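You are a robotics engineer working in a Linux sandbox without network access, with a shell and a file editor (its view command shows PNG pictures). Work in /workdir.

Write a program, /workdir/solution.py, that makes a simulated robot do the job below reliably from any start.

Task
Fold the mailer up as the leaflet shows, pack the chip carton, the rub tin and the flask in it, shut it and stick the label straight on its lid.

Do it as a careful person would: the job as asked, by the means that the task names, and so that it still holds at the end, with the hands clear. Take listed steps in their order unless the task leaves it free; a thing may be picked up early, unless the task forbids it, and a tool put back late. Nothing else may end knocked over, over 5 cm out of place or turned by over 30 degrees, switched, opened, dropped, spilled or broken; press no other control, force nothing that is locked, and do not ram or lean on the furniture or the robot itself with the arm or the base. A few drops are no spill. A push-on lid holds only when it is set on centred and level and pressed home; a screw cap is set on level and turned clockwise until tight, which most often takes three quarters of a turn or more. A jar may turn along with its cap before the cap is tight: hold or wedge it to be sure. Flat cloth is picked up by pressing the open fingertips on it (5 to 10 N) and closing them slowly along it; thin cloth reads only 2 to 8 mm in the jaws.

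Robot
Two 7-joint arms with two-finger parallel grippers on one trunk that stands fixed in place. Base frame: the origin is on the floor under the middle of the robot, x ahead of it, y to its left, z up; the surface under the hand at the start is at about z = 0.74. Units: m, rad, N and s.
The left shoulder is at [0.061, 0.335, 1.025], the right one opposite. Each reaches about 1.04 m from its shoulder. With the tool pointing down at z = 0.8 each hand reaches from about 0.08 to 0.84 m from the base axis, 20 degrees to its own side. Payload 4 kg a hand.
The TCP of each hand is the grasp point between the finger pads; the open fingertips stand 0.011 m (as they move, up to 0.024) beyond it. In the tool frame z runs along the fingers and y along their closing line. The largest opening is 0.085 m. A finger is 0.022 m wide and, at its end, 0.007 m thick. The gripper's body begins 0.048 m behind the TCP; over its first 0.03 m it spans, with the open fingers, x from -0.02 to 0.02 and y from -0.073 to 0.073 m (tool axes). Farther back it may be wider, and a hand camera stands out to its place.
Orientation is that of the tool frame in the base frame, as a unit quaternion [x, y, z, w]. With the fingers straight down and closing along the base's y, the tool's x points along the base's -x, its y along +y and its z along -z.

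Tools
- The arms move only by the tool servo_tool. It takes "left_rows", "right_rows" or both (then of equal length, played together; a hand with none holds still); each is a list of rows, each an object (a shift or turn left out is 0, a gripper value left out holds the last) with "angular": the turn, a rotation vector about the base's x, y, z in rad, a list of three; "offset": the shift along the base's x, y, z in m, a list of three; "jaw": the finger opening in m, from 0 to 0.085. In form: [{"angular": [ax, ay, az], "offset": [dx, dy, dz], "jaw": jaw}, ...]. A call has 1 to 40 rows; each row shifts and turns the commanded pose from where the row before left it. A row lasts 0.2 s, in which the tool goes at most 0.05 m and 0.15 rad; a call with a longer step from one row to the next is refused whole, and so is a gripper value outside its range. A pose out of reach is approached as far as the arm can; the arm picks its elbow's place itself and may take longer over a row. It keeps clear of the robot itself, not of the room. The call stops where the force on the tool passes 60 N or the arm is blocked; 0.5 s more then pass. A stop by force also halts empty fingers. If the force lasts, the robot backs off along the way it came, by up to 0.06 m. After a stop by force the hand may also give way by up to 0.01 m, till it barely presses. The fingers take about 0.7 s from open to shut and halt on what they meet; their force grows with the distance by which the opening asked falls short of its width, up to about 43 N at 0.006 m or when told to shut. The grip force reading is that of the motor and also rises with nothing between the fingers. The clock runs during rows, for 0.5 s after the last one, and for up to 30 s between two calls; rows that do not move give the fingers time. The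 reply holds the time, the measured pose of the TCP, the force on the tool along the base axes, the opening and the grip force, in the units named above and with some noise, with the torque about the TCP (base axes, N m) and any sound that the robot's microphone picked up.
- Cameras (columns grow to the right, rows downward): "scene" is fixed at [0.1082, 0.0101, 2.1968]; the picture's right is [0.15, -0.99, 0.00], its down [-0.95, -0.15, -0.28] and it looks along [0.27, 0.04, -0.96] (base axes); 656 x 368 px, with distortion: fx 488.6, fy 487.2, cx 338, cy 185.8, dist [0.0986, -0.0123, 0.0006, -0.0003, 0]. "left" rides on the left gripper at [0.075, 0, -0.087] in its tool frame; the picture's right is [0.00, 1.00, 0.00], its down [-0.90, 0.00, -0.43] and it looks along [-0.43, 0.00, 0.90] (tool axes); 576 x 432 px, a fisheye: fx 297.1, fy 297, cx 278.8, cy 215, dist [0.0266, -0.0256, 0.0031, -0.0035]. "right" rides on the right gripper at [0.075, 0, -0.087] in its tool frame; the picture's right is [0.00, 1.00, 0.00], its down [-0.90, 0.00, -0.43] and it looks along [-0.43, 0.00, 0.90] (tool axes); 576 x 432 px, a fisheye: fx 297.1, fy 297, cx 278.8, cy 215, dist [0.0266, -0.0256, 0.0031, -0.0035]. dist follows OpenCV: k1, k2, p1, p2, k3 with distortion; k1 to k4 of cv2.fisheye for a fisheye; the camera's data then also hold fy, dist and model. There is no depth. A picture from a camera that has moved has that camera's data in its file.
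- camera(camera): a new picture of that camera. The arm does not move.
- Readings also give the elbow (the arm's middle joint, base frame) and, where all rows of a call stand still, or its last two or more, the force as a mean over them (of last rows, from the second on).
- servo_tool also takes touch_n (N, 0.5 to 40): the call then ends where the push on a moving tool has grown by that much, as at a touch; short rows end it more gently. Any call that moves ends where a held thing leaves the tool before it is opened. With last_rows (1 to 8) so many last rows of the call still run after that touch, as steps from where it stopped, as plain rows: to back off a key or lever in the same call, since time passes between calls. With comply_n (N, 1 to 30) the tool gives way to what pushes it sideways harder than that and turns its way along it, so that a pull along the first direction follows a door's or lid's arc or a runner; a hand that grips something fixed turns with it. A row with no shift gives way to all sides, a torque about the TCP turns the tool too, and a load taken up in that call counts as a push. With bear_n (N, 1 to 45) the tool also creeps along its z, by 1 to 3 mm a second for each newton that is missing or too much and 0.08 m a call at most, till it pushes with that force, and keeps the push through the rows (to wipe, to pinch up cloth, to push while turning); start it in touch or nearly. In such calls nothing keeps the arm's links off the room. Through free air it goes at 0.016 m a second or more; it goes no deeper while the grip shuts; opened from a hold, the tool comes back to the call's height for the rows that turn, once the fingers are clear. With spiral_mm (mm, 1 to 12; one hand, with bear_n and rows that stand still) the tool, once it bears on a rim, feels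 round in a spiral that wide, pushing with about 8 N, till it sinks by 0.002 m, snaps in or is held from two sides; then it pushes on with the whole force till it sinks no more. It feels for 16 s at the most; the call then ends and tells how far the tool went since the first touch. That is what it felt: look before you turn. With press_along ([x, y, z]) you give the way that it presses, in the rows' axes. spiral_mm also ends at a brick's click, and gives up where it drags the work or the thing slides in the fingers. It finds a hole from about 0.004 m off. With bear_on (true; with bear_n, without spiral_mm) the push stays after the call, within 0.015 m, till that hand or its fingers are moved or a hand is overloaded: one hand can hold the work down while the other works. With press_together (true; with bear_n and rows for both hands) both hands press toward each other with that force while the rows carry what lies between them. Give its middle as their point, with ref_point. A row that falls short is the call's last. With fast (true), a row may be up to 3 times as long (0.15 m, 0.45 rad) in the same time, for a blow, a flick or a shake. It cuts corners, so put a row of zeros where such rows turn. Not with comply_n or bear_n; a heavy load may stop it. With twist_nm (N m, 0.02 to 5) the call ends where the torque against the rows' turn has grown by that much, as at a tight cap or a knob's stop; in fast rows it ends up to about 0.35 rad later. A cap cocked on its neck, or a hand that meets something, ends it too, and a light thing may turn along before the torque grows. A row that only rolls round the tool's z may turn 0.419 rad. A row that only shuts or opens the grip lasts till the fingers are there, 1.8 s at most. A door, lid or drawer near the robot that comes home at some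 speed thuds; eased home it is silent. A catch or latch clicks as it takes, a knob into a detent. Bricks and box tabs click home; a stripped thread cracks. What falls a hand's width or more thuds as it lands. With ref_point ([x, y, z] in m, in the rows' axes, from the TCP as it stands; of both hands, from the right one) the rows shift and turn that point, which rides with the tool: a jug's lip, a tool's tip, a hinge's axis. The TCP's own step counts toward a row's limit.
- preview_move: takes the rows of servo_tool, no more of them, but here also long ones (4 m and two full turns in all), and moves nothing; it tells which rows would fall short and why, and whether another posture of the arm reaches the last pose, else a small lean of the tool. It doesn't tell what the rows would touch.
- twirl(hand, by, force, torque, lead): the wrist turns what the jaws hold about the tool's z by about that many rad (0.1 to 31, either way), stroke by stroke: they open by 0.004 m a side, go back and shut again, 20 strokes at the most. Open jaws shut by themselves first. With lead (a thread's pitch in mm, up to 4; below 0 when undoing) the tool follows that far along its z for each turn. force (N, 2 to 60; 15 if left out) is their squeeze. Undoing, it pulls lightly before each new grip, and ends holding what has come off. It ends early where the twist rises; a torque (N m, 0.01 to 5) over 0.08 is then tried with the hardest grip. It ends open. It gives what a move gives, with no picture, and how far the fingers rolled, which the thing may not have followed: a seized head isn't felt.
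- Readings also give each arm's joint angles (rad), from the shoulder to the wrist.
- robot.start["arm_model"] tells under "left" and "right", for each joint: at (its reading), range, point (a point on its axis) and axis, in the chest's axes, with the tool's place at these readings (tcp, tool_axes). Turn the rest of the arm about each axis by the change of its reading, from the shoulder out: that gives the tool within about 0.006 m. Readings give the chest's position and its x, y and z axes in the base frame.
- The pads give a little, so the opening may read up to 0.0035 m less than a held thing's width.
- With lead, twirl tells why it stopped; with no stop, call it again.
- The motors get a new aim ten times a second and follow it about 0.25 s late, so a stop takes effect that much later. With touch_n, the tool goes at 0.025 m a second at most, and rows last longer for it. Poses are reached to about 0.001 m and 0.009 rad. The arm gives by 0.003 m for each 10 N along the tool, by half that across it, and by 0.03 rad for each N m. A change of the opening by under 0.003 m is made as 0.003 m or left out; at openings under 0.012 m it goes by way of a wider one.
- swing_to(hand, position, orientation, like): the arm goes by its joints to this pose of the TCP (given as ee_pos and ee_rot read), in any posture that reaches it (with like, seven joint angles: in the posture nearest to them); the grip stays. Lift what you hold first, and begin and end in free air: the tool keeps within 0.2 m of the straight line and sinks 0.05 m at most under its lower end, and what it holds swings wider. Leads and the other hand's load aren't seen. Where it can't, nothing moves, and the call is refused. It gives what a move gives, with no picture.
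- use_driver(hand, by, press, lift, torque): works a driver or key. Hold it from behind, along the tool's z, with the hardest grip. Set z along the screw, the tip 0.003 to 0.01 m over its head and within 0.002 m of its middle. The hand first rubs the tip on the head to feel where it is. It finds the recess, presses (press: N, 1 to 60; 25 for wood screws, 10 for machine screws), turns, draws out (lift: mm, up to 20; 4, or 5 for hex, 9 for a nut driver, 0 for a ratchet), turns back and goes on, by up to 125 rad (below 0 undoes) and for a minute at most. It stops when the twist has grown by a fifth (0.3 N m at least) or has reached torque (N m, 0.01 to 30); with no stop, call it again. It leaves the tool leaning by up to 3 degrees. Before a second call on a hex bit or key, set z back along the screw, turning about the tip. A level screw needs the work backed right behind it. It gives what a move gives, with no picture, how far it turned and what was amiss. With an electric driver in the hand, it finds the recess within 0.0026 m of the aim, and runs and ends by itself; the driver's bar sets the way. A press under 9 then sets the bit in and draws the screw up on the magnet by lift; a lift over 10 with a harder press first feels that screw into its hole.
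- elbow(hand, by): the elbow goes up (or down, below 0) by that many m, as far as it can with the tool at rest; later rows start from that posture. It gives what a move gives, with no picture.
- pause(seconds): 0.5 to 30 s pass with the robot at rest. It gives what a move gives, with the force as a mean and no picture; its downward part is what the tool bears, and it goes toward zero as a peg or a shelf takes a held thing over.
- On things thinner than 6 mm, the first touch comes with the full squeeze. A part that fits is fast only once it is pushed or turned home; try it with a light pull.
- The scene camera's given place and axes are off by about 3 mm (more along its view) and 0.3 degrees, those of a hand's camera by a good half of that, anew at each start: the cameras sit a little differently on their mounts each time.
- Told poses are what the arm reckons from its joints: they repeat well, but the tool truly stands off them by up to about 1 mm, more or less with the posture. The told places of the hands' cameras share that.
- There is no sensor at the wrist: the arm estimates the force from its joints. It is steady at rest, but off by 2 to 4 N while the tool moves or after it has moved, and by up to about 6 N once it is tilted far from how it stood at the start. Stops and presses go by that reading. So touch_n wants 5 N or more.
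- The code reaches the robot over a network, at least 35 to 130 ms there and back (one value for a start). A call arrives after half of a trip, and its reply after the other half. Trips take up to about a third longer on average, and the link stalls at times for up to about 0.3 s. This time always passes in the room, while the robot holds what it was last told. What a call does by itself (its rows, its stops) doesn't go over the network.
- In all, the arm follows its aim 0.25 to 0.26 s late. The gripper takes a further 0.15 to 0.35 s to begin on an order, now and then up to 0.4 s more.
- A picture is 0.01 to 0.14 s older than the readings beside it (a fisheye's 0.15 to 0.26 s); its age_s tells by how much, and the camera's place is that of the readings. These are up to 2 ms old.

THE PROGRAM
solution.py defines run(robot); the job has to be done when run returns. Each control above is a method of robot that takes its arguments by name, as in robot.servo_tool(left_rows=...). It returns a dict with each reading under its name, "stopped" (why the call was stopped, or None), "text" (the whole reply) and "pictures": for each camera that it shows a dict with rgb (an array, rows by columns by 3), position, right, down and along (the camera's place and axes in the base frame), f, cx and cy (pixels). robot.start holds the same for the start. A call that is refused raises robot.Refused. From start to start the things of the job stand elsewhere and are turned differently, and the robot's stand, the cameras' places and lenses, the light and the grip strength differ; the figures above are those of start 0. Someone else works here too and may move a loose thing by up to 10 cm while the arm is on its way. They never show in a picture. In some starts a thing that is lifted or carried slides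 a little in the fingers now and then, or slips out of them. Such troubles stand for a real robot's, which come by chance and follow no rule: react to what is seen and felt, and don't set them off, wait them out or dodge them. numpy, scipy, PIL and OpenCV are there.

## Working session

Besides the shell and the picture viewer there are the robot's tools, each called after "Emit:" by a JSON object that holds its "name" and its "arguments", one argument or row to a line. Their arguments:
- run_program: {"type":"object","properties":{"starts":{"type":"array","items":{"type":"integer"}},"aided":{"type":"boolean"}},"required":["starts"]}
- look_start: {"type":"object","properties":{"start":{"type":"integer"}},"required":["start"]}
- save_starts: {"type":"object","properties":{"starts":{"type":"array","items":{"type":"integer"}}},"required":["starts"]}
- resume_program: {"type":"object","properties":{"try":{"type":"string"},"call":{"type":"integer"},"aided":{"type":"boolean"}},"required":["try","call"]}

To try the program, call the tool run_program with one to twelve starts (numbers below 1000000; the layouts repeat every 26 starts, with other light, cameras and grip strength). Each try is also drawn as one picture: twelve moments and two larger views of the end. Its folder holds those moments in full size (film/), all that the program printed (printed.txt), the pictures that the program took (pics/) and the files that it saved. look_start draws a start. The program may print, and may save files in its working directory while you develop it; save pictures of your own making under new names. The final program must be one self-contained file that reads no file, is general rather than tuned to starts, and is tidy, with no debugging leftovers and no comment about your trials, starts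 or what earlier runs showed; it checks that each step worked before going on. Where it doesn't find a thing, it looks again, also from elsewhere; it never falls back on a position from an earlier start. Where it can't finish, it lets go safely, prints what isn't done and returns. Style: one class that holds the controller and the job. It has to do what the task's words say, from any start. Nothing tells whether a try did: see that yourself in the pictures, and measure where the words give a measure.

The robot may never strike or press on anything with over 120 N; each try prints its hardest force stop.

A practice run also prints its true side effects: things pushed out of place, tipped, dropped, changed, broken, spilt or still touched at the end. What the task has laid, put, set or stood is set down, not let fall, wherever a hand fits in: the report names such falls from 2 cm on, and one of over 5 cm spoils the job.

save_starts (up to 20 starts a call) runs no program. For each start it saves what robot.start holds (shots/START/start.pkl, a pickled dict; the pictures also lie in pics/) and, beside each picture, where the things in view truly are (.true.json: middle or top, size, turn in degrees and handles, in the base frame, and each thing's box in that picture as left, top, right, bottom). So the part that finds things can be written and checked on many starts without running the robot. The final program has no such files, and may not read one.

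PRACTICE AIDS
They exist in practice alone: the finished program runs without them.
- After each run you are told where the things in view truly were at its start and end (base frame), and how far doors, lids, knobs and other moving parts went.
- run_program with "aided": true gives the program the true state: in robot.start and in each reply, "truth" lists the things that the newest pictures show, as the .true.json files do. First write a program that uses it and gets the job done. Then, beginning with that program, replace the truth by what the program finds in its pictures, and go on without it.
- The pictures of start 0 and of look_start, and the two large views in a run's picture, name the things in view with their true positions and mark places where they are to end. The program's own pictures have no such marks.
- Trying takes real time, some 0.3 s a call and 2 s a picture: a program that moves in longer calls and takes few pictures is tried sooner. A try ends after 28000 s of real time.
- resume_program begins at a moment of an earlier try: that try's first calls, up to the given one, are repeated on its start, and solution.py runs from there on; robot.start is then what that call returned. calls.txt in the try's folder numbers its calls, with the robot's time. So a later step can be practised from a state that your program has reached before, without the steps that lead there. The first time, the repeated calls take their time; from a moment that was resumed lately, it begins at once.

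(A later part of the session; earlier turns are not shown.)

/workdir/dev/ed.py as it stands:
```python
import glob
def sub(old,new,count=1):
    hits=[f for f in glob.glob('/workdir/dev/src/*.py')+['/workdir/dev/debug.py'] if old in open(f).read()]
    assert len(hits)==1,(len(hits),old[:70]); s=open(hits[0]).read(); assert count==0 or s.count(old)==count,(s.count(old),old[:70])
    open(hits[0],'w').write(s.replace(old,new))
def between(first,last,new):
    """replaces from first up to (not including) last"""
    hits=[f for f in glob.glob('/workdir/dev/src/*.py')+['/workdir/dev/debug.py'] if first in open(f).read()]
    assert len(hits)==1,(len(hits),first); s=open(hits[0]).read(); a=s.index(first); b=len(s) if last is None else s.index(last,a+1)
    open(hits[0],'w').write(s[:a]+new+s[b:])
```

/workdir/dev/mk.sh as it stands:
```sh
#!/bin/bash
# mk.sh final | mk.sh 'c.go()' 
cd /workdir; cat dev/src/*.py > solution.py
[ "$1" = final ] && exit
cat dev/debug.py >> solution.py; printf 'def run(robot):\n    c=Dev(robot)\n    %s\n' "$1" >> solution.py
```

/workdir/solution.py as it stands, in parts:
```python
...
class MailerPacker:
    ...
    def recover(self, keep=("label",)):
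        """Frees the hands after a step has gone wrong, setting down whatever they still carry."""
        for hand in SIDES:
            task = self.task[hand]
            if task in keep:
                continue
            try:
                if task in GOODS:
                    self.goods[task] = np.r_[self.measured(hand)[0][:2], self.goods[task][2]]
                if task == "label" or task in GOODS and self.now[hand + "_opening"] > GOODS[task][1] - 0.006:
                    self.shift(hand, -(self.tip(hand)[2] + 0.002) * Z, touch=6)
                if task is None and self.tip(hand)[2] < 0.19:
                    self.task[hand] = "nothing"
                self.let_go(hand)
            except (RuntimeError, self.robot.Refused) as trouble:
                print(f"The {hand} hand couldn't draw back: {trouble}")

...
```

View /workdir/pics/m.png

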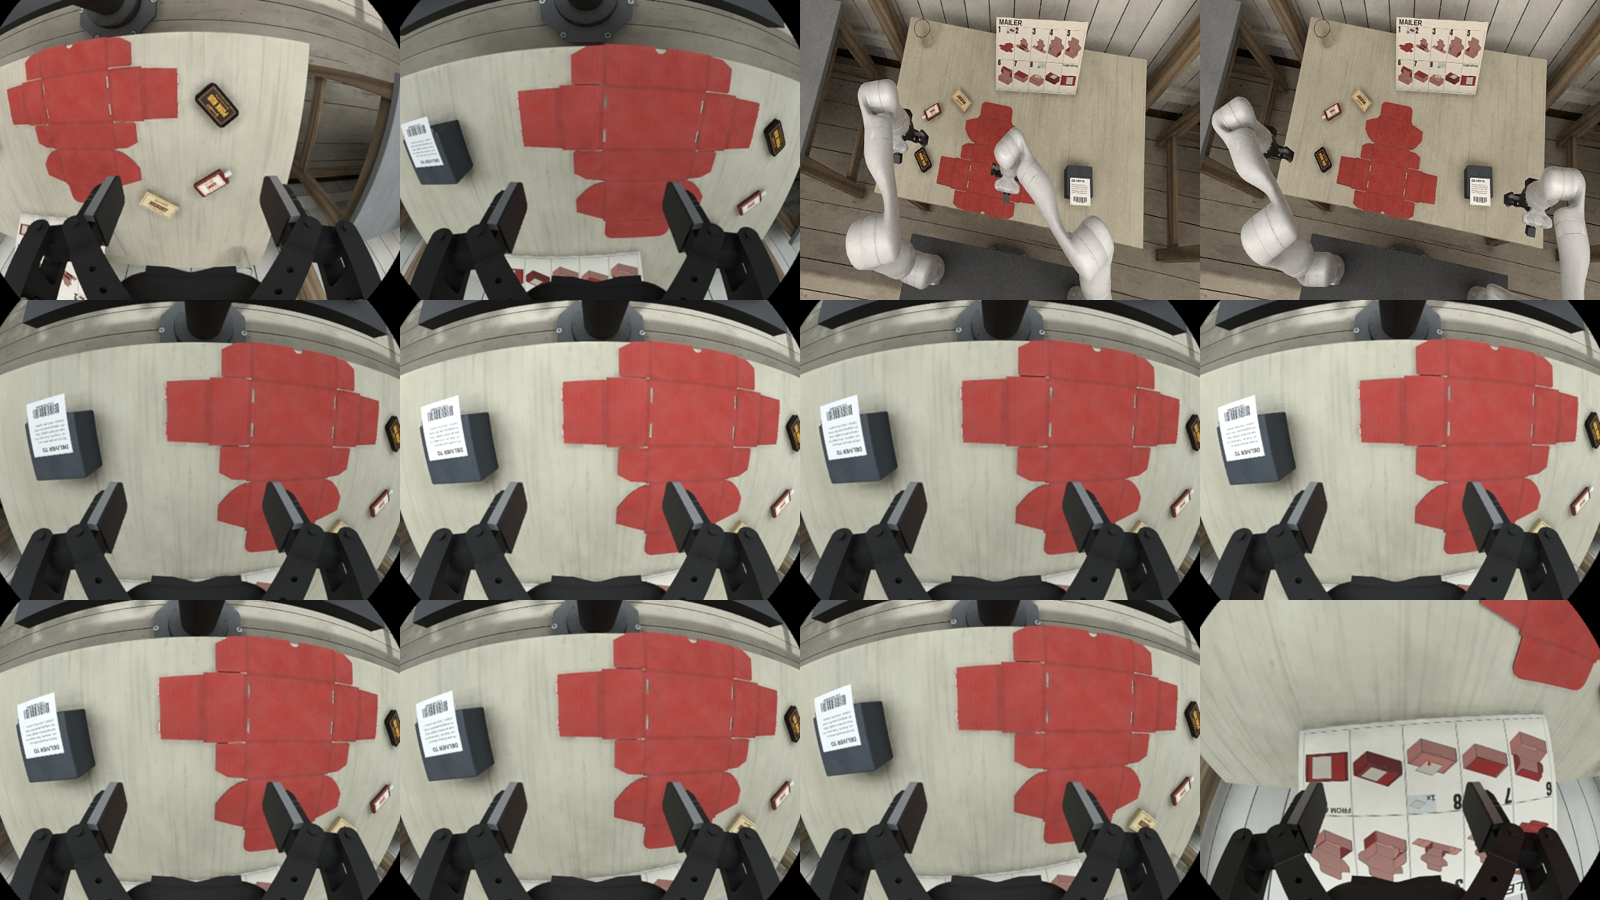

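```bash
cd /workdir; ls runs/004_start0/pics | grep png; python - <<'E'
import glob
from PIL import Image
fs=sorted(glob.glob('/workdir/runs/003_start0/pics/*.png'))[12:]+sorted(glob.glob('/workdir/runs/004_start0/pics/*.png'))[3:9]
W=Image.new('RGB',(3*576,2*432))
for i,f in enumerate(fs[:6]): W.paste(Image.open(f).resize((576,432)),(i%3*576,i//3*432))
W.save('/workdir/pics/m.png')
E
```

```text
000_left.png
000_right.png
000_scene.png
005_right.png
009_right.png
012_right.png
014_right.png
016_right.png
018_right.png
020_right.png
023_right.png
```

View /workdir/pics/m.png

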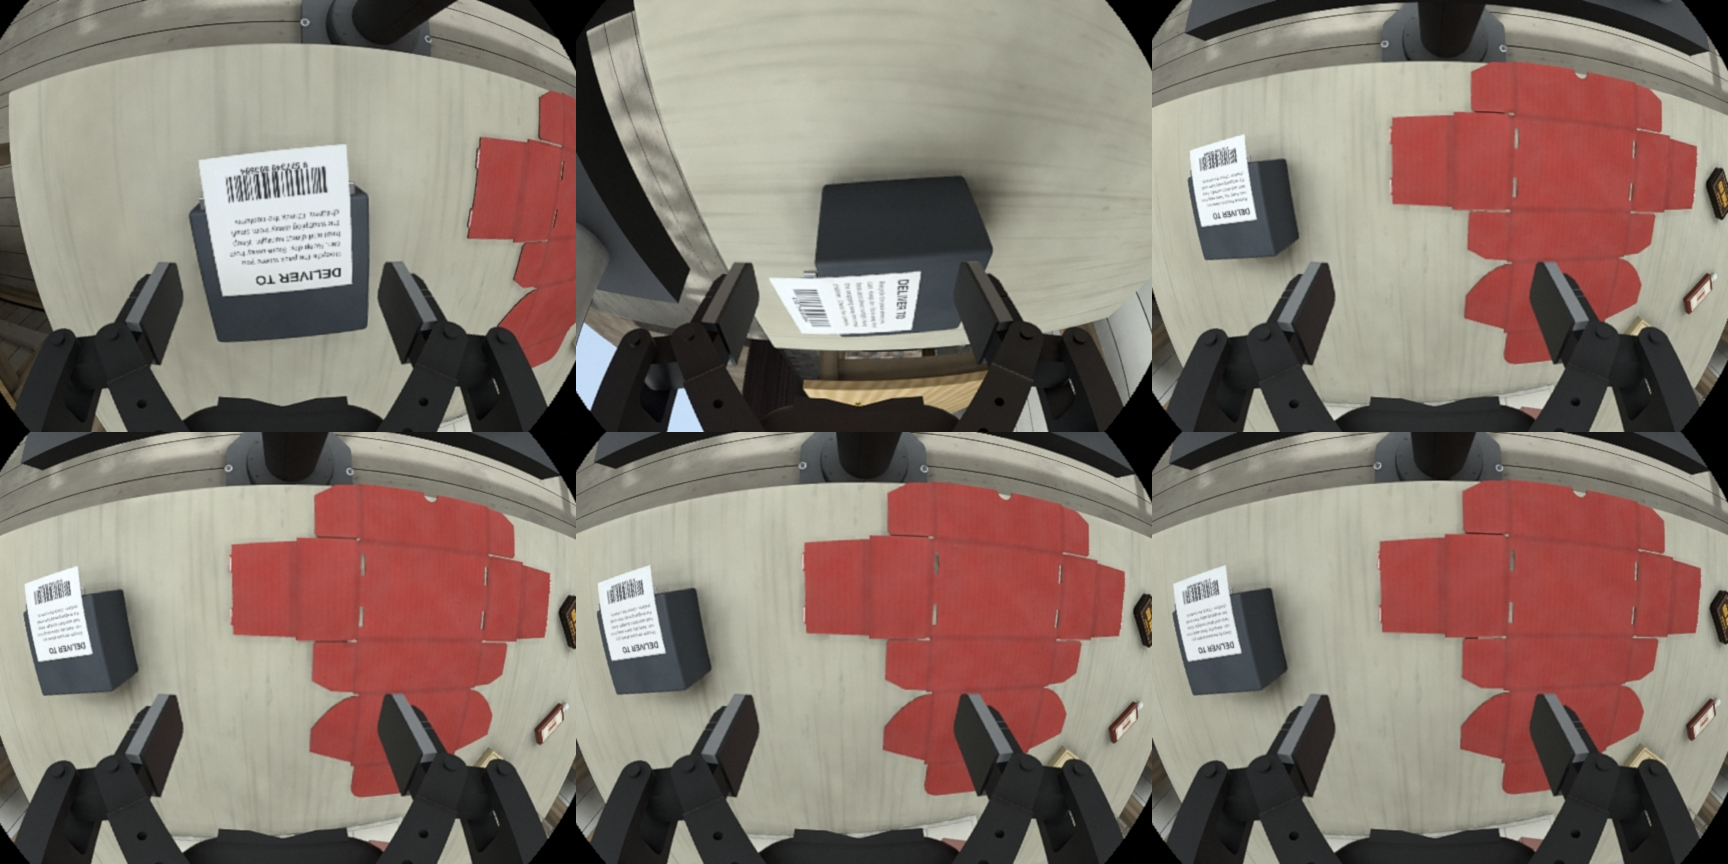

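```bash
cd /workdir; python - <<'E'
from PIL import Image
a=Image.open('/workdir/runs/004_start0/pics/005_right.png'); b=Image.open('/workdir/runs/004_start0/pics/009_right.png')
W=Image.new('RGB',(2*864,648))
W.paste(a.resize((864,648),Image.LANCZOS),(0,0)); W.paste(b.resize((864,648),Image.LANCZOS),(864,0))
W.save('/workdir/pics/m.png')
E
```

```text
(no output)
```

View /workdir/pics/m.png

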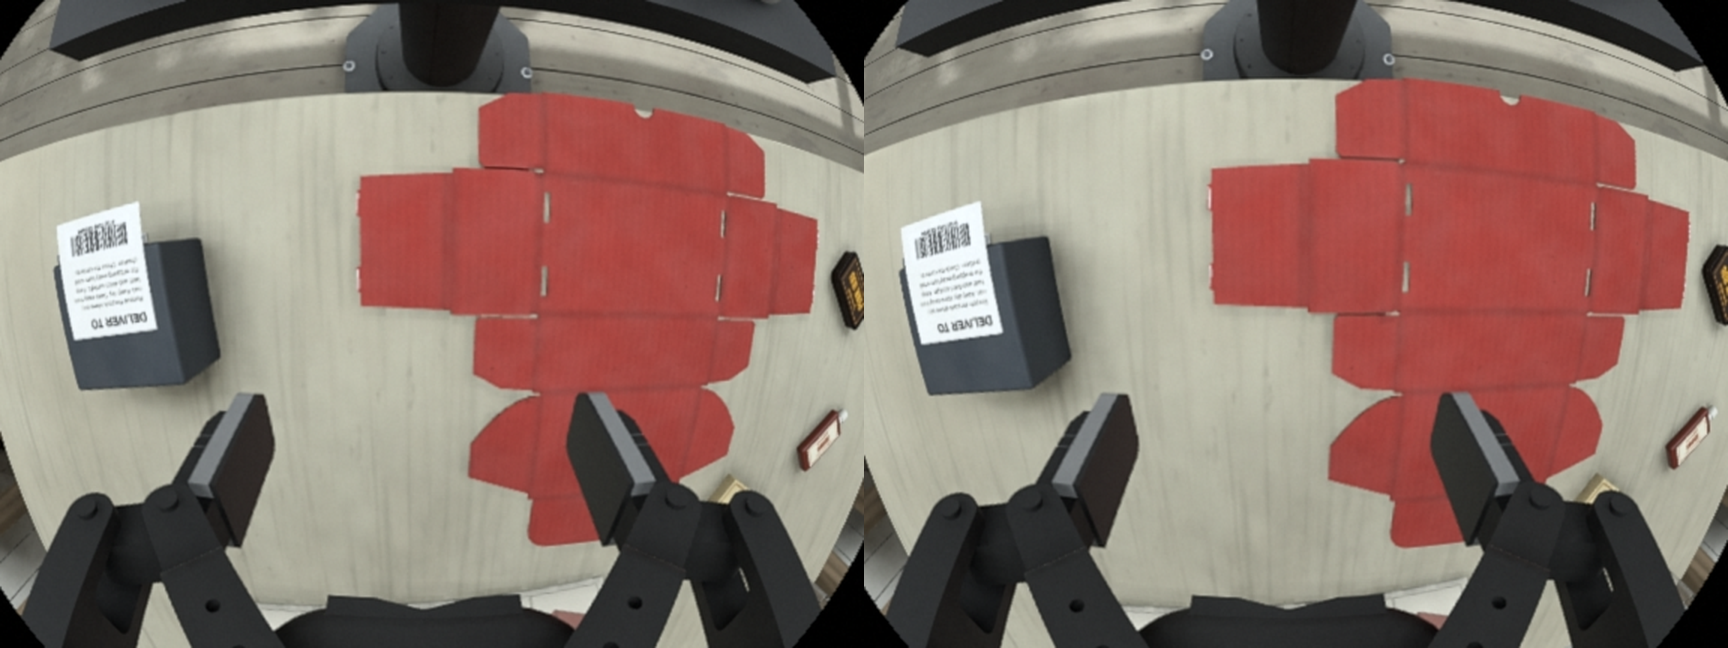

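```bash
cd /workdir; python - <<'E'
from PIL import Image
a=Image.open('/workdir/runs/003_start0/pics/022_right.png').rotate(180).crop((40,0,350,160)).resize((930,480),Image.LANCZOS)
b=Image.open('/workdir/runs/074_start529/film/11_1233s.png'); print(b.size)
b=b.crop((295,0,490,135)).resize((780,540),Image.LANCZOS)
W=Image.new('RGB',(1710,540)); W.paste(a,(0,0)); W.paste(b,(930,0)); W.save('/workdir/pics/m.png')
E
```

```text
(640, 400)
```

View /workdir/pics/m.png

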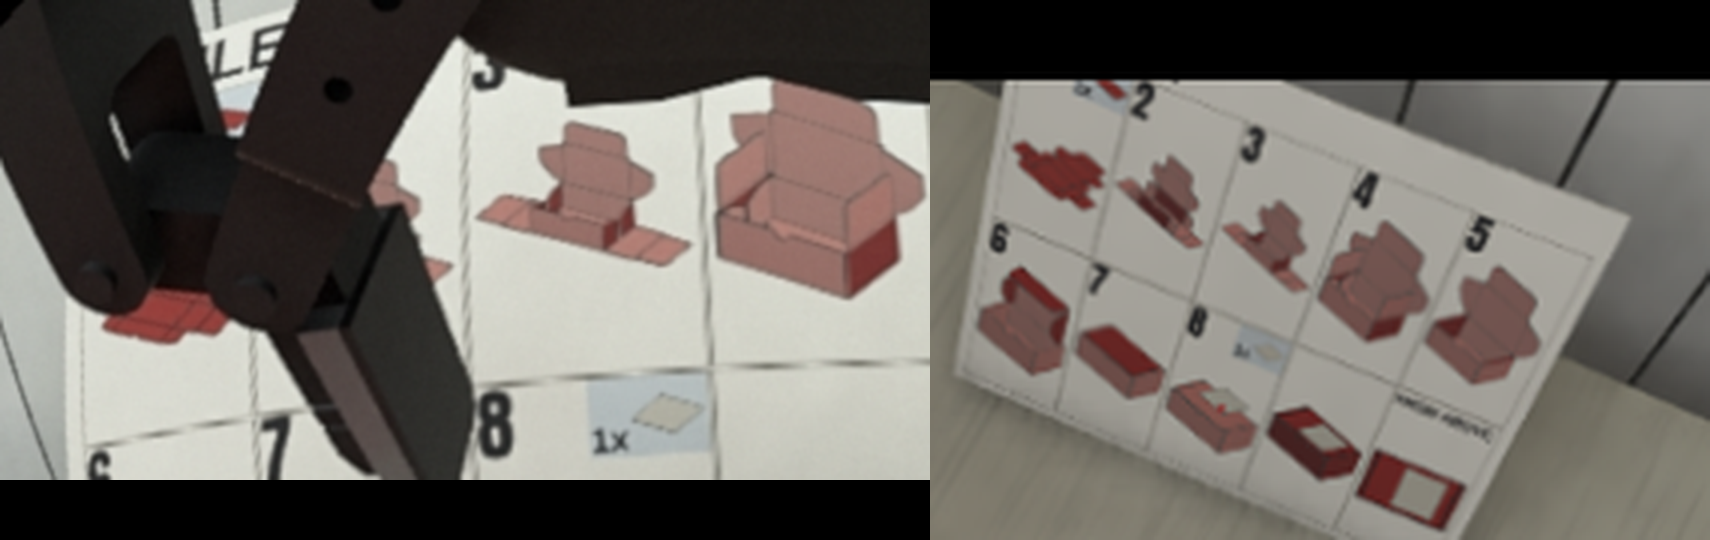

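```bash
cd /workdir/dev; python - <<'E'
from ed import *
sub('''        except (RuntimeError, self.robot.Refused) as trouble:
            print(f"Stopped:''','''        except Exception as trouble:  # whatever ends the job early, the hands still let go
            print(f"Stopped:''')
E
./mk.sh final; cd ..; python -c "
import ast;s=open('solution.py').read();ast.parse(s);print(len(s.splitlines()))"; grep -n "open(\|pickle\|truth\|#" solution.py; tail -18 solution.py; cp solution.py dev/final_v1.py
```

```text
1869
21:WRIST = 0.3096  # from the TCP back to the wrist
26:SQUARE = -90.0  # yaw of a mailer whose front wall faces the robot
28:LID_HINGE = np.array([0, 0.06, 0.0726])  # once the back wall stands
33:LABEL_SPOT = np.array([0.025, 0.003, 0])  # on the lid, as the leaflet shows it
305:        self.task = dict.fromkeys(SIDES)  # what each hand presses or holds
313:        self.skew = None  # how the label is held
316:        self.loose = set()  # hinges whose bend has to be measured
318:    # The arms' state, in the working frame unless the base frame is named
381:    # Moving
590:    # Seeing
799:        printed = cv2.blur(abs(shade - cv2.GaussianBlur(shade, (0, 0), 2)), (11, 11)) > 0.022  # unlike shadow or glare
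845:    # Looking round
890:        flat = not any(self.bends.values())  # the flat blank also serves to calibrate the cameras
923:    # Making room
954:        pivot = 0.055 * Y  # the middle of the circle that the blank turns in
1046:    # Handling the goods
1184:    # Finger work on flaps. A flap turns about a hinge point from the direction out toward up.
1258:    # The front and back walls
1347:    # Holding and moving the mailer by its front wall
1377:    # The ears and the side walls
1508:    # The lid
1623:    # The label. It is pinched by its near right corner; skew is how far from the right the fingers come.
1756:    # The job
1863:        except Exception as trouble:  # whatever ends the job early, the hands still let go
                ("close the right side", lambda: self.close_side(1)),
                ("pack the goods", self.pack_goods),
                ("shut the lid", self.close_lid),
                ("stick the label on", self.stick_label)]

    def work(self):
        steps = self.steps()
        try:
            while steps:
                steps[0][1]()
                steps.pop(0)
        except Exception as trouble:  # whatever ends the job early, the hands still let go
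            print(f"Stopped: {trouble}. Not done: {', '.join(what for what, _ in steps)}.")
            self.recover(keep=())


def run(robot):
    MailerPacker(robot).work()
```

Emit:
{"name": "run_program", "arguments": {
  "starts": [546,549,550,551,559,560,561,564,565,566,569,571]
}}

```text
start 546: the program ran to its end; ended at 1138 s after 522 calls; force stops 0; side effects: none; picture: runs/075_start546/film.png
truly, at the start (base frame, m): mailer middle [0.407, 0.144, 0.741], turned -91.0 degrees; chip carton middle [0.7, 0.331, 0.748], turned 56.0 degrees; mailer inside top [0.411, 0.144, 0.743], turned -91.0 degrees; rub tin middle [0.433, 0.472, 0.748], turned -138.0 degrees; flask middle [0.625, 0.474, 0.748], turned 126.0 degrees; label middle [0.418, -0.3, 0.815], turned -84.0 degrees; mailer right wall top middle [0.406, -0.029, 0.741], turned to 0.0 degrees (shut 90.0, open 0.0); mailer right inner wall middle [0.406, -0.067, 0.741], turned to 0.0 degrees (shut 90.0, open 0.0); mailer right outer wall middle [0.406, 0.01, 0.741], turned to -0.0 degrees (shut 90.0, open 0.0); mailer right front ear middle [0.313, 0.024, 0.741], turned to -0.0 degrees (shut 90.0, open 0.0); mailer right back ear middle [0.5, 0.022, 0.741], turned to 0.0 degrees (shut 90.0, open 0.0); mailer left inner wall middle [0.409, 0.355, 0.741], turned to 0.0 degrees (shut 90.0, open 0.0); mailer front wall middle [0.313, 0.145, 0.741], turned to 0.0 degrees (shut 90.0, open 0.0); mailer left wall top middle [0.409, 0.317, 0.741], turned to 0.0 degrees (shut 90.0, open 0.0); mailer back wall middle [0.502, 0.143, 0.741], turned to -0.0 degrees (shut 90.0, open 0.0); mailer right lid wing middle [0.594, 0.029, 0.741], turned to 0.0 degrees (shut 90.0, open 0.0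)
truly, at the end (base frame, m): label middle [0.532, 0.075, 0.812], turned -90.0 degrees; label feeder middle [0.453, -0.296, 0.777], turned -84.0 degrees; mailer right wall top middle [0.531, 0.004, 0.812], turned to 91.3 degrees (shut 90.0, open 0.0); mailer left wall top middle [0.531, 0.195, 0.813], turned to 86.6 degrees (shut 90.0, open 0.0); mailer right outer wall middle [0.531, 0.001, 0.777], turned to 89.6 degrees (shut 90.0, open 0.0); mailer left outer wall middle [0.531, 0.198, 0.777], turned to 89.6 degrees (shut 90.0, open 0.0); mailer right inner wall middle [0.531, 0.008, 0.777], turned to 88.1 degrees (shut 90.0, open 0.0); mailer left inner wall middle [0.531, 0.191, 0.778], turned to 92.9 degrees (shut 90.0, open 0.0); mailer right lid wing middle [0.533, 0.016, 0.784], turned to 96.9 degrees (shut 90.0, open 0.0); mailer left lid wing middle [0.532, 0.184, 0.784], turned to 94.9 degrees (shut 90.0, open 0.0); mailer lid middle [0.532, 0.1, 0.81], turned to 91.5 degrees (shut 90.0, open 0.0); mailer front wall middle [0.472, 0.1, 0.777], turned to 89.4 degrees (shut 90.0, open 0.0); mailer tuck flap middle [0.475, 0.1, 0.776], turned to 88.1 degrees (shut 90.0, open 0.0); mailer back wall middle [0.59, 0.1, 0.777], turned to 90.8 degrees (shut 90.0, open 0.0); leaflet middle [0.892, -0.039, 0.873], turned -84.0 degrees
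truly, parts that move: mailer right wall top turns from 90 (shut) to 0 (open) degrees: 0 at the start, -0.8 to 98.5 on the way, 91.3 at the end; mailer right inner wall turns from 90 (shut) to 0 (open) degrees: 0 at the start, 0 to 111 on the way, 88.1 at the end; mailer right outer wall turns from 90 (shut) to 0 (open) degrees: -0 at the start, -0.5 to 90.3 on the way, 89.6 at the end; mailer right front ear turns from 90 (shut) to 0 (open) degrees: -0 at the start, -67.7 to 151.3 on the way, 89.5 at the end; mailer right back ear turns from 90 (shut) to 0 (open) degrees: 0 at the start, -68 to 151.4 on the way, 89.5 at the end; mailer left inner wall turns from 90 (shut) to 0 (open) degrees: 0 at the start, 0 to 132.8 on the way, 92.9 at the end; mailer front wall turns from 90 (shut) to 0 (open) degrees: 0 at the start, 0 to 160.2 on the way, 89.4 at the end; mailer left wall top turns from 90 (shut) to 0 (open) degrees: 0 at the start, -0.7 to 88.9 on the way, 86.6 at the end

start 549: the program ran to its end; ended at 1258 s after 570 calls; force stops 0; side effects: none; picture: runs/075_start549/film.png
truly, at the start (base frame, m): mailer middle [0.424, -0.048, 0.741], turned -80.0 degrees; chip carton middle [0.421, 0.34, 0.748], turned 123.0 degrees; mailer inside top [0.428, -0.048, 0.743], turned -80.0 degrees; rub tin middle [0.753, 0.342, 0.748], turned -72.0 degrees; flask middle [0.732, 0.155, 0.748], turned 161.0 degrees; label middle [0.606, -0.38, 0.815], turned -88.0 degrees; mailer right back ear middle [0.536, -0.152, 0.741], turned to 0.0 degrees (shut 90.0, open 0.0); mailer right outer wall middle [0.447, -0.181, 0.741], turned to -0.0 degrees (shut 90.0, open 0.0); mailer right wall top middle [0.453, -0.219, 0.741], turned to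 0.0 degrees (shut 90.0, open 0.0); mailer right inner wall middle [0.46, -0.257, 0.741], turned to 0.0 degrees (shut 90.0, open 0.0); mailer right lid wing middle [0.628, -0.129, 0.741], turned to 0.0 degrees (shut 90.0, open 0.0); mailer left inner wall middle [0.389, 0.16, 0.741], turned to 0.0 degrees (shut 90.0, open 0.0); mailer back wall middle [0.517, -0.033, 0.741], turned to -0.0 degrees (shut 90.0, open 0.0); mailer right front ear middle [0.353, -0.184, 0.741], turned to -0.0 degrees (shut 90.0, open 0.0); mailer left wall top middle [0.395, 0.122, 0.741], turned to 0.0 degrees (shut 90.0, open 0.0); mailer left back ear middle [0.496, 0.087, 0.741], turned to 0.0 degrees (shut 90.0, open 0.0)
truly, at the end (base frame, m): label middle [0.534, 0.075, 0.812], turned -91.0 degrees; mailer right wall top middle [0.534, 0.006, 0.812], turned to 90.8 degrees (shut 90.0, open 0.0); mailer left wall top middle [0.532, 0.196, 0.813], turned to 88.9 degrees (shut 90.0, open 0.0); mailer right outer wall middle [0.534, 0.002, 0.777], turned to 89.6 degrees (shut 90.0, open 0.0); mailer left outer wall middle [0.532, 0.199, 0.777], turned to 89.6 degrees (shut 90.0, open 0.0); mailer right inner wall middle [0.534, 0.009, 0.777], turned to 88.7 degrees (shut 90.0, open 0.0); mailer left inner wall middle [0.532, 0.192, 0.778], turned to 90.5 degrees (shut 90.0, open 0.0); mailer right lid wing middle [0.535, 0.016, 0.784], turned to 95.9 degrees (shut 90.0, open 0.0); label feeder middle [0.641, -0.379, 0.777], turned -88.0 degrees; mailer lid middle [0.533, 0.101, 0.81], turned to 91.5 degrees (shut 90.0, open 0.0); mailer front wall middle [0.473, 0.1, 0.777], turned to 89.4 degrees (shut 90.0, open 0.0); mailer tuck flap middle [0.477, 0.1, 0.776], turned to 88.1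 degrees (shut 90.0, open 0.0); mailer back wall middle [0.591, 0.101, 0.777], turned to 90.8 degrees (shut 90.0, open 0.0)
truly, parts that move: mailer right back ear turns from 90 (shut) to 0 (open) degrees: 0 at the start, -66.4 to 150.4 on the way, 89.5 at the end; mailer right outer wall turns from 90 (shut) to 0 (open) degrees: -0 at the start, -0.2 to 90.3 on the way, 89.6 at the end; mailer right wall top turns from 90 (shut) to 0 (open) degrees: 0 at the start, -0.9 to 99.1 on the way, 90.8 at the end; mailer right inner wall turns from 90 (shut) to 0 (open) degrees: 0 at the start, 0 to 111.5 on the way, 88.7 at the end; mailer right lid wing turns from 90 (shut) to 0 (open) degrees: 0 at the start, 0 to 166.1 on the way, 95.9 at the end; mailer left inner wall turns from 90 (shut) to 0 (open) degrees: 0 at the start, 0 to 108.3 on the way, 90.5 at the end; mailer back wall turns from 90 (shut) to 0 (open) degrees: -0 at the start, -0 to 159.5 on the way, 90.8 at the end; mailer right front ear turns from 90 (shut) to 0 (open) degrees: -0 at the start, -71.6 to 154.8 on the way, 89.5 at the end
Trying to move the flask aside: stopped in row 2 (left hand): the held thing left the tool; the commanded pose is now the measured one

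start 550: the program ran to its end; ended at 1175 s after 517 calls; force stops 0; side effects: none; picture: runs/075_start550/film.png
truly, at the start (base frame, m): mailer middle [0.528, -0.062, 0.741], turned -130.0 degrees; chip carton middle [0.697, 0.254, 0.748], turned -51.0 degrees; mailer inside top [0.531, -0.065, 0.743], turned -130.0 degrees; rub tin middle [0.398, 0.31, 0.748], turned 2.0 degrees; flask middle [0.585, 0.297, 0.748], turned -66.0 degrees; label middle [0.405, -0.372, 0.815], turned -86.0 degrees; mailer right back ear middle [0.52, -0.215, 0.741], turned to 0.0 degrees (shut 90.0, open 0.0); mailer right outer wall middle [0.441, -0.164, 0.741], turned to -0.0 degrees (shut 90.0, open 0.0); mailer back wall middle [0.6, -0.123, 0.741], turned to -0.0 degrees (shut 90.0, open 0.0); mailer right wall top middle [0.416, -0.194, 0.741], turned to 0.0 degrees (shut 90.0, open 0.0); mailer right lid wing middle [0.597, -0.27, 0.741], turned to 0.0 degrees (shut 90.0, open 0.0); mailer right inner wall middle [0.391, -0.223, 0.741], turned to 0.0 degrees (shut 90.0, open 0.0); mailer lid middle [0.671, -0.183, 0.741], turned to -0.0 degrees (shut 90.0, open 0.0); mailer right front ear middle [0.378, -0.095, 0.741], turned to -0.0 degrees (shut 90.0, open 0.0); mailer front wall middle [0.456, -0.001, 0.741], turned to 0.0 degrees (shut 90.0, open 0.0); label feeder middle [0.439, -0.369, 0.777], turned -86.0 degrees
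truly, at the end (base frame, m): mailer middle [0.533, 0.098, 0.741], turned -90.0 degrees; label middle [0.533, 0.072, 0.812], turned -91.0 degrees; mailer right wall top middle [0.532, 0.003, 0.812], turned to 91.4 degrees (shut 90.0, open 0.0); mailer left wall top middle [0.533, 0.194, 0.813], turned to 88.7 degrees (shut 90.0, open 0.0); label feeder middle [0.439, -0.369, 0.777], turned -86.0 degrees; mailer right outer wall middle [0.532, 0.0, 0.777], turned to 89.6 degrees (shut 90.0, open 0.0); mailer left outer wall middle [0.533, 0.197, 0.777], turned to 89.6 degrees (shut 90.0, open 0.0); mailer right inner wall middle [0.532, 0.007, 0.777], turned to 88.0 degrees (shut 90.0, open 0.0); mailer left inner wall middle [0.533, 0.19, 0.778], turned to 90.7 degrees (shut 90.0, open 0.0); mailer right lid wing middle [0.534, 0.014, 0.784], turned to 96.0 degrees (shut 90.0, open 0.0); mailer lid middle [0.533, 0.098, 0.81], turned to 91.5 degrees (shut 90.0, open 0.0); mailer front wall middle [0.473, 0.099, 0.777], turned to 89.4 degrees (shut 90.0, open 0.0); mailer tuck flap middle [0.476, 0.099, 0.776], turned to 88.1 degrees (shut 90.0, open 0.0); mailer back wall middle [0.591, 0.098, 0.777], turned to 90.8 degrees (shut 90.0, open 0.0); leaflet middle [0.934, -0.175, 0.873], turned -88.0 degrees
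truly, parts that move: mailer right back ear turns from 90 (shut) to 0 (open) degrees: 0 at the start, -64.7 to 152.5 on the way, 89.5 at the end; mailer right outer wall turns from 90 (shut) to 0 (open) degrees: -0 at the start, -0.3 to 90.3 on the way, 89.6 at the end; mailer back wall turns from 90 (shut) to 0 (open) degrees: -0 at the start, -0 to 158.4 on the way, 90.8 at the end; mailer right wall top turns from 90 (shut) to 0 (open) degrees: 0 at the start, -0.9 to 98.4 on the way, 91.4 at the end; mailer right lid wing turns from 90 (shut) to 0 (open) degrees: 0 at the start, 0 to 165.4 on the way, 96 at the end; mailer right inner wall turns from 90 (shut) to 0 (open) degrees: 0 at the start, 0 to 105.9 on the way, 88 at the end; mailer lid turns from 90 (shut) to 0 (open) degrees: -0 at the start, -1.2 to 91.5 on the way, 91.5 at the end; mailer right front ear turns from 90 (shut) to 0 (open) degrees: -0 at the start, -69.9 to 155.3 on the way, 89.5 at the end

start 551: the program ran to its end; ended at 1367 s after 634 calls; force stops 0; side effects: none; picture: runs/075_start551/film.png
truly, at the start (base frame, m): mailer middle [0.513, -0.047, 0.741], turned 46.0 degrees; chip carton middle [0.777, 0.161, 0.748], turned -125.0 degrees; mailer inside top [0.51, -0.044, 0.743], turned 46.0 degrees; rub tin middle [0.468, 0.283, 0.748], turned -110.0 degrees; flask middle [0.592, 0.238, 0.748], turned 76.0 degrees; label middle [0.424, -0.419, 0.815], turned -98.0 degrees; mailer left front ear middle [0.495, -0.199, 0.741], turned to -0.0 degrees (shut 90.0, open 0.0); mailer left outer wall middle [0.419, -0.143, 0.741], turned to -0.0 degrees (shut 90.0, open 0.0); mailer left wall top middle [0.392, -0.171, 0.741], turned to -0.0 degrees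 (shut 90.0, open 0.0); mailer front wall middle [0.58, -0.112, 0.741], turned to 0.0 degrees (shut 90.0, open 0.0); mailer left inner wall middle [0.366, -0.198, 0.741], turned to 0.0 degrees (shut 90.0, open 0.0); label feeder middle [0.459, -0.423, 0.777], turned -98.0 degrees; mailer right lid wing middle [0.457, 0.165, 0.741], turned to 0.0 degrees (shut 90.0, open 0.0); mailer left back ear middle [0.361, -0.069, 0.741], turned to 0.0 degrees (shut 90.0, open 0.0); mailer right back ear middle [0.53, 0.105, 0.741], turned to 0.0 degrees (shut 90.0, open 0.0); mailer back wall middle [0.445, 0.019, 0.741], turned to -0.0 degrees (shut 90.0, open 0.0)
truly, at the end (base frame, m): mailer middle [0.529, 0.1, 0.741], turned -90.0 degrees; label middle [0.531, 0.075, 0.812], turned -89.0 degrees; mailer right wall top middle [0.529, 0.005, 0.813], turned to 81.8 degrees (shut 90.0, open 0.0); mailer left wall top middle [0.529, 0.195, 0.813], turned to 86.8 degrees (shut 90.0, open 0.0); mailer left outer wall middle [0.529, 0.199, 0.777], turned to 89.6 degrees (shut 90.0, open 0.0); mailer right outer wall middle [0.529, 0.002, 0.777], turned to 89.7 degrees (shut 90.0, open 0.0); mailer right inner wall middle [0.529, 0.009, 0.779], turned to 97.5 degrees (shut 90.0, open 0.0); mailer left inner wall middle [0.529, 0.192, 0.778], turned to 92.6 degrees (shut 90.0, open 0.0); mailer left lid wing middle [0.531, 0.185, 0.784], turned to 95.1 degrees (shut 90.0, open 0.0); mailer right lid wing middle [0.531, 0.016, 0.784], turned to 95.4 degrees (shut 90.0, open 0.0); label feeder middle [0.459, -0.423, 0.777], turned -98.0 degrees; mailer lid middle [0.53, 0.1, 0.81], turned to 91.5 degrees (shut 90.0, open 0.0); mailer front wall middle [0.47, 0.1, 0.777], turned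 to 89.4 degrees (shut 90.0, open 0.0); mailer tuck flap middle [0.473, 0.1, 0.776], turned to 88.1 degrees (shut 90.0, open 0.0); mailer back wall middle [0.588, 0.1, 0.777], turned to 90.8 degrees (shut 90.0, open 0.0); leaflet middle [0.929, -0.138, 0.873], turned -94.0 degrees
truly, parts that move: mailer left front ear turns from 90 (shut) to 0 (open) degrees: -0 at the start, -62.2 to 151.5 on the way, 89.5 at the end; mailer left outer wall turns from 90 (shut) to 0 (open) degrees: -0 at the start, -0 to 90.4 on the way, 89.6 at the end; mailer left wall top turns from 90 (shut) to 0 (open) degrees: -0 at the start, -0 to 91.5 on the way, 86.8 at the end; mailer front wall turns from 90 (shut) to 0 (open) degrees: 0 at the start, 0 to 158.6 on the way, 89.4 at the end; mailer left inner wall turns from 90 (shut) to 0 (open) degrees: 0 at the start, 0 to 110.9 on the way, 92.6 at the end; mailer right lid wing turns from 90 (shut) to 0 (open) degrees: 0 at the start, 0 to 164.8 on the way, 95.4 at the end; mailer left back ear turns from 90 (shut) to 0 (open) degrees: 0 at the start, -69.1 to 147.1 on the way, 89.5 at the end; mailer right back ear turns from 90 (shut) to 0 (open) degrees: 0 at the start, -69.1 to 150.4 on the way, 89.5 at the end
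Trying to pack the chip carton: the fingers met something beside the chip carton
Trying to pack the chip carton: the fingers met something beside the chip carton

start 559: the program ran to its end; ended at 1291 s after 583 calls; force stops 0; side effects: none; picture: runs/075_start559/film.png
truly, at the start (base frame, m): mailer middle [0.581, -0.172, 0.741], turned -143.0 degrees; chip carton middle [0.497, 0.142, 0.748], turned 32.0 degrees; mailer inside top [0.583, -0.175, 0.743], turned -143.0 degrees; rub tin middle [0.527, 0.393, 0.748], turned 26.0 degrees; flask middle [0.659, 0.151, 0.748], turned 97.0 degrees; label middle [0.509, -0.504, 0.815], turned -94.0 degrees; mailer right outer wall middle [0.473, -0.251, 0.741], turned to -0.0 degrees (shut 90.0, open 0.0); mailer right wall top middle [0.442, -0.275, 0.741], turned to -0.0 degrees (shut 90.0, open 0.0); mailer right inner wall middle [0.411, -0.298, 0.741], turned to 0.0 degrees (shut 90.0, open 0.0); mailer right back ear middle [0.539, -0.319, 0.741], turned to 0.0 degrees (shut 90.0, open 0.0); mailer right front ear middle [0.428, -0.169, 0.741], turned to -0.0 degrees (shut 90.0, open 0.0); mailer back wall middle [0.637, -0.248, 0.741], turned to -0.0 degrees (shut 90.0, open 0.0); mailer right lid wing middle [0.601, -0.39, 0.741], turned to 0.0 degrees (shut 90.0, open 0.0); mailer front wall middle [0.524, -0.096, 0.741], turned to 0.0 degrees (shut 90.0, open 0.0); mailer left front ear middle [0.622, -0.024, 0.741], turned to -0.0 degrees (shut 90.0, open 0.0); label feeder middle [0.543, -0.506, 0.777], turned -94.0 degrees
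truly, at the end (base frame, m): label middle [0.528, 0.072, 0.812], turned -90.0 degrees; mailer right wall top middle [0.528, 0.004, 0.812], turned to 92.8 degrees (shut 90.0, open 0.0); mailer left wall top middle [0.527, 0.194, 0.813], turned to 89.8 degrees (shut 90.0, open 0.0); mailer right outer wall middle [0.528, 0.0, 0.777], turned to 89.6 degrees (shut 90.0, open 0.0); mailer left outer wall middle [0.527, 0.197, 0.777], turned to 89.6 degrees (shut 90.0, open 0.0); mailer right inner wall middle [0.528, 0.008, 0.777], turned to 86.6 degrees (shut 90.0, open 0.0); mailer right lid wing middle [0.529, 0.015, 0.784], turned to 96.4 degrees (shut 90.0, open 0.0); mailer left inner wall middle [0.527, 0.19, 0.778], turned to 89.6 degrees (shut 90.0, open 0.0); mailer left lid wing middle [0.529, 0.184, 0.784], turned to 95.1 degrees (shut 90.0, open 0.0); mailer lid middle [0.528, 0.099, 0.81], turned to 91.5 degrees (shut 90.0, open 0.0); mailer front wall middle [0.468, 0.099, 0.777], turned to 89.4 degrees (shut 90.0, open 0.0); mailer tuck flap middle [0.471, 0.099, 0.776], turned to 88.1 degrees (shut 90.0, open 0.0); mailer back wall middle [0.586, 0.099, 0.777], turned to 90.8 degrees (shut 90.0, open 0.0); label feeder middle [0.543, -0.506, 0.777], turned -94.0 degrees
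truly, parts that move: mailer right outer wall turns from 90 (shut) to 0 (open) degrees: -0 at the start, -0.8 to 90.3 on the way, 89.6 at the end; mailer right wall top turns from 90 (shut) to 0 (open) degrees: -0 at the start, -0.9 to 99.6 on the way, 92.8 at the end; mailer right inner wall turns from 90 (shut) to 0 (open) degrees: 0 at the start, 0 to 105.9 on the way, 86.6 at the end; mailer right back ear turns from 90 (shut) to 0 (open) degrees: 0 at the start, -65.4 to 151.7 on the way, 89.5 at the end; mailer right front ear turns from 90 (shut) to 0 (open) degrees: -0 at the start, -66.4 to 152.3 on the way, 89.5 at the end; mailer back wall turns from 90 (shut) to 0 (open) degrees: -0 at the start, -0 to 158.4 on the way, 90.8 at the end; mailer right lid wing turns from 90 (shut) to 0 (open) degrees: 0 at the start, 0 to 166.2 on the way, 96.4 at the end; mailer front wall turns from 90 (shut) to 0 (open) degrees: 0 at the start, -1 to 159.8 on the way, 89.4 at the end

start 560: the program ran to its end; ended at 1343 s after 634 calls; force stops 0; side effects: none; picture: runs/075_start560/film.png
truly, at the start (base frame, m): mailer middle [0.505, 0.008, 0.741], turned -101.0 degrees; chip carton middle [0.51, 0.434, 0.748], turned -110.0 degrees; mailer inside top [0.508, 0.007, 0.743], turned -101.0 degrees; rub tin middle [0.697, 0.426, 0.748], turned -172.0 degrees; flask middle [0.671, 0.29, 0.748], turned -45.0 degrees; label middle [0.66, -0.255, 0.815], turned -75.0 degrees; mailer left inner wall middle [0.543, 0.215, 0.741], turned to 0.0 degrees (shut 90.0, open 0.0); mailer left wall top middle [0.536, 0.178, 0.741], turned to 0.0 degrees (shut 90.0, open 0.0); mailer right front ear middle [0.391, -0.095, 0.741], turned to -0.0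 degrees (shut 90.0, open 0.0); mailer front wall middle [0.412, 0.025, 0.741], turned to 0.0 degrees (shut 90.0, open 0.0); mailer left outer wall middle [0.529, 0.139, 0.741], turned to -0.0 degrees (shut 90.0, open 0.0); mailer right outer wall middle [0.48, -0.124, 0.741], turned to -0.0 degrees (shut 90.0, open 0.0); mailer left front ear middle [0.435, 0.144, 0.741], turned to -0.0 degrees (shut 90.0, open 0.0); mailer right wall top middle [0.473, -0.162, 0.741], turned to 0.0 degrees (shut 90.0, open 0.0); mailer left back ear middle [0.618, 0.11, 0.741], turned to 0.0 degrees (shut 90.0, open 0.0); mailer right inner wall middle [0.466, -0.2, 0.741], turned to 0.0 degrees (shut 90.0, open 0.0)
truly, at the end (base frame, m): mailer middle [0.526, 0.129, 0.741], turned -91.0 degrees; label middle [0.526, 0.104, 0.812], turned -92.0 degrees; mailer right wall top middle [0.524, 0.034, 0.813], turned to 89.1 degrees (shut 90.0, open 0.0); mailer left wall top middle [0.528, 0.224, 0.813], turned to 89.9 degrees (shut 90.0, open 0.0); mailer right outer wall middle [0.524, 0.03, 0.777], turned to 89.6 degrees (shut 90.0, open 0.0); mailer left outer wall middle [0.528, 0.227, 0.777], turned to 89.6 degrees (shut 90.0, open 0.0); mailer right inner wall middle [0.524, 0.037, 0.778], turned to 90.4 degrees (shut 90.0, open 0.0); mailer left inner wall middle [0.528, 0.22, 0.778], turned to 89.5 degrees (shut 90.0, open 0.0); mailer right lid wing middle [0.526, 0.045, 0.784], turned to 96.3 degrees (shut 90.0, open 0.0); mailer left lid wing middle [0.53, 0.213, 0.784], turned to 95.4 degrees (shut 90.0, open 0.0); label feeder middle [0.694, -0.246, 0.777], turned -75.0 degrees; mailer lid middle [0.527, 0.129, 0.81], turned to 91.5 degrees (shut 90.0, open 0.0);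 mailer front wall middle [0.467, 0.13, 0.777], turned to 89.4 degrees (shut 90.0, open 0.0); mailer tuck flap middle [0.47, 0.13, 0.776], turned to 88.1 degrees (shut 90.0, open 0.0); mailer back wall middle [0.585, 0.127, 0.777], turned to 90.8 degrees (shut 90.0, open 0.0)
truly, parts that move: mailer left inner wall turns from 90 (shut) to 0 (open) degrees: 0 at the start, 0 to 111.6 on the way, 89.5 at the end; mailer left wall top turns from 90 (shut) to 0 (open) degrees: 0 at the start, -0.9 to 92.8 on the way, 89.9 at the end; mailer right front ear turns from 90 (shut) to 0 (open) degrees: -0 at the start, -61.9 to 151.4 on the way, 89.5 at the end; mailer front wall turns from 90 (shut) to 0 (open) degrees: 0 at the start, 0 to 158.2 on the way, 89.4 at the end; mailer left outer wall turns from 90 (shut) to 0 (open) degrees: -0 at the start, -0 to 90.3 on the way, 89.6 at the end; mailer right outer wall turns from 90 (shut) to 0 (open) degrees: -0 at the start, -0 to 90.3 on the way, 89.6 at the end; mailer left front ear turns from 90 (shut) to 0 (open) degrees: -0 at the start, -61.9 to 154.4 on the way, 89.5 at the end; mailer right wall top turns from 90 (shut) to 0 (open) degrees: 0 at the start, -0.9 to 99.3 on the way, 89.1 at the end

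start 561: the program ran to its end; ended at 1334 s after 612 calls; force stops 0; side effects: none; picture: runs/075_start561/film.png
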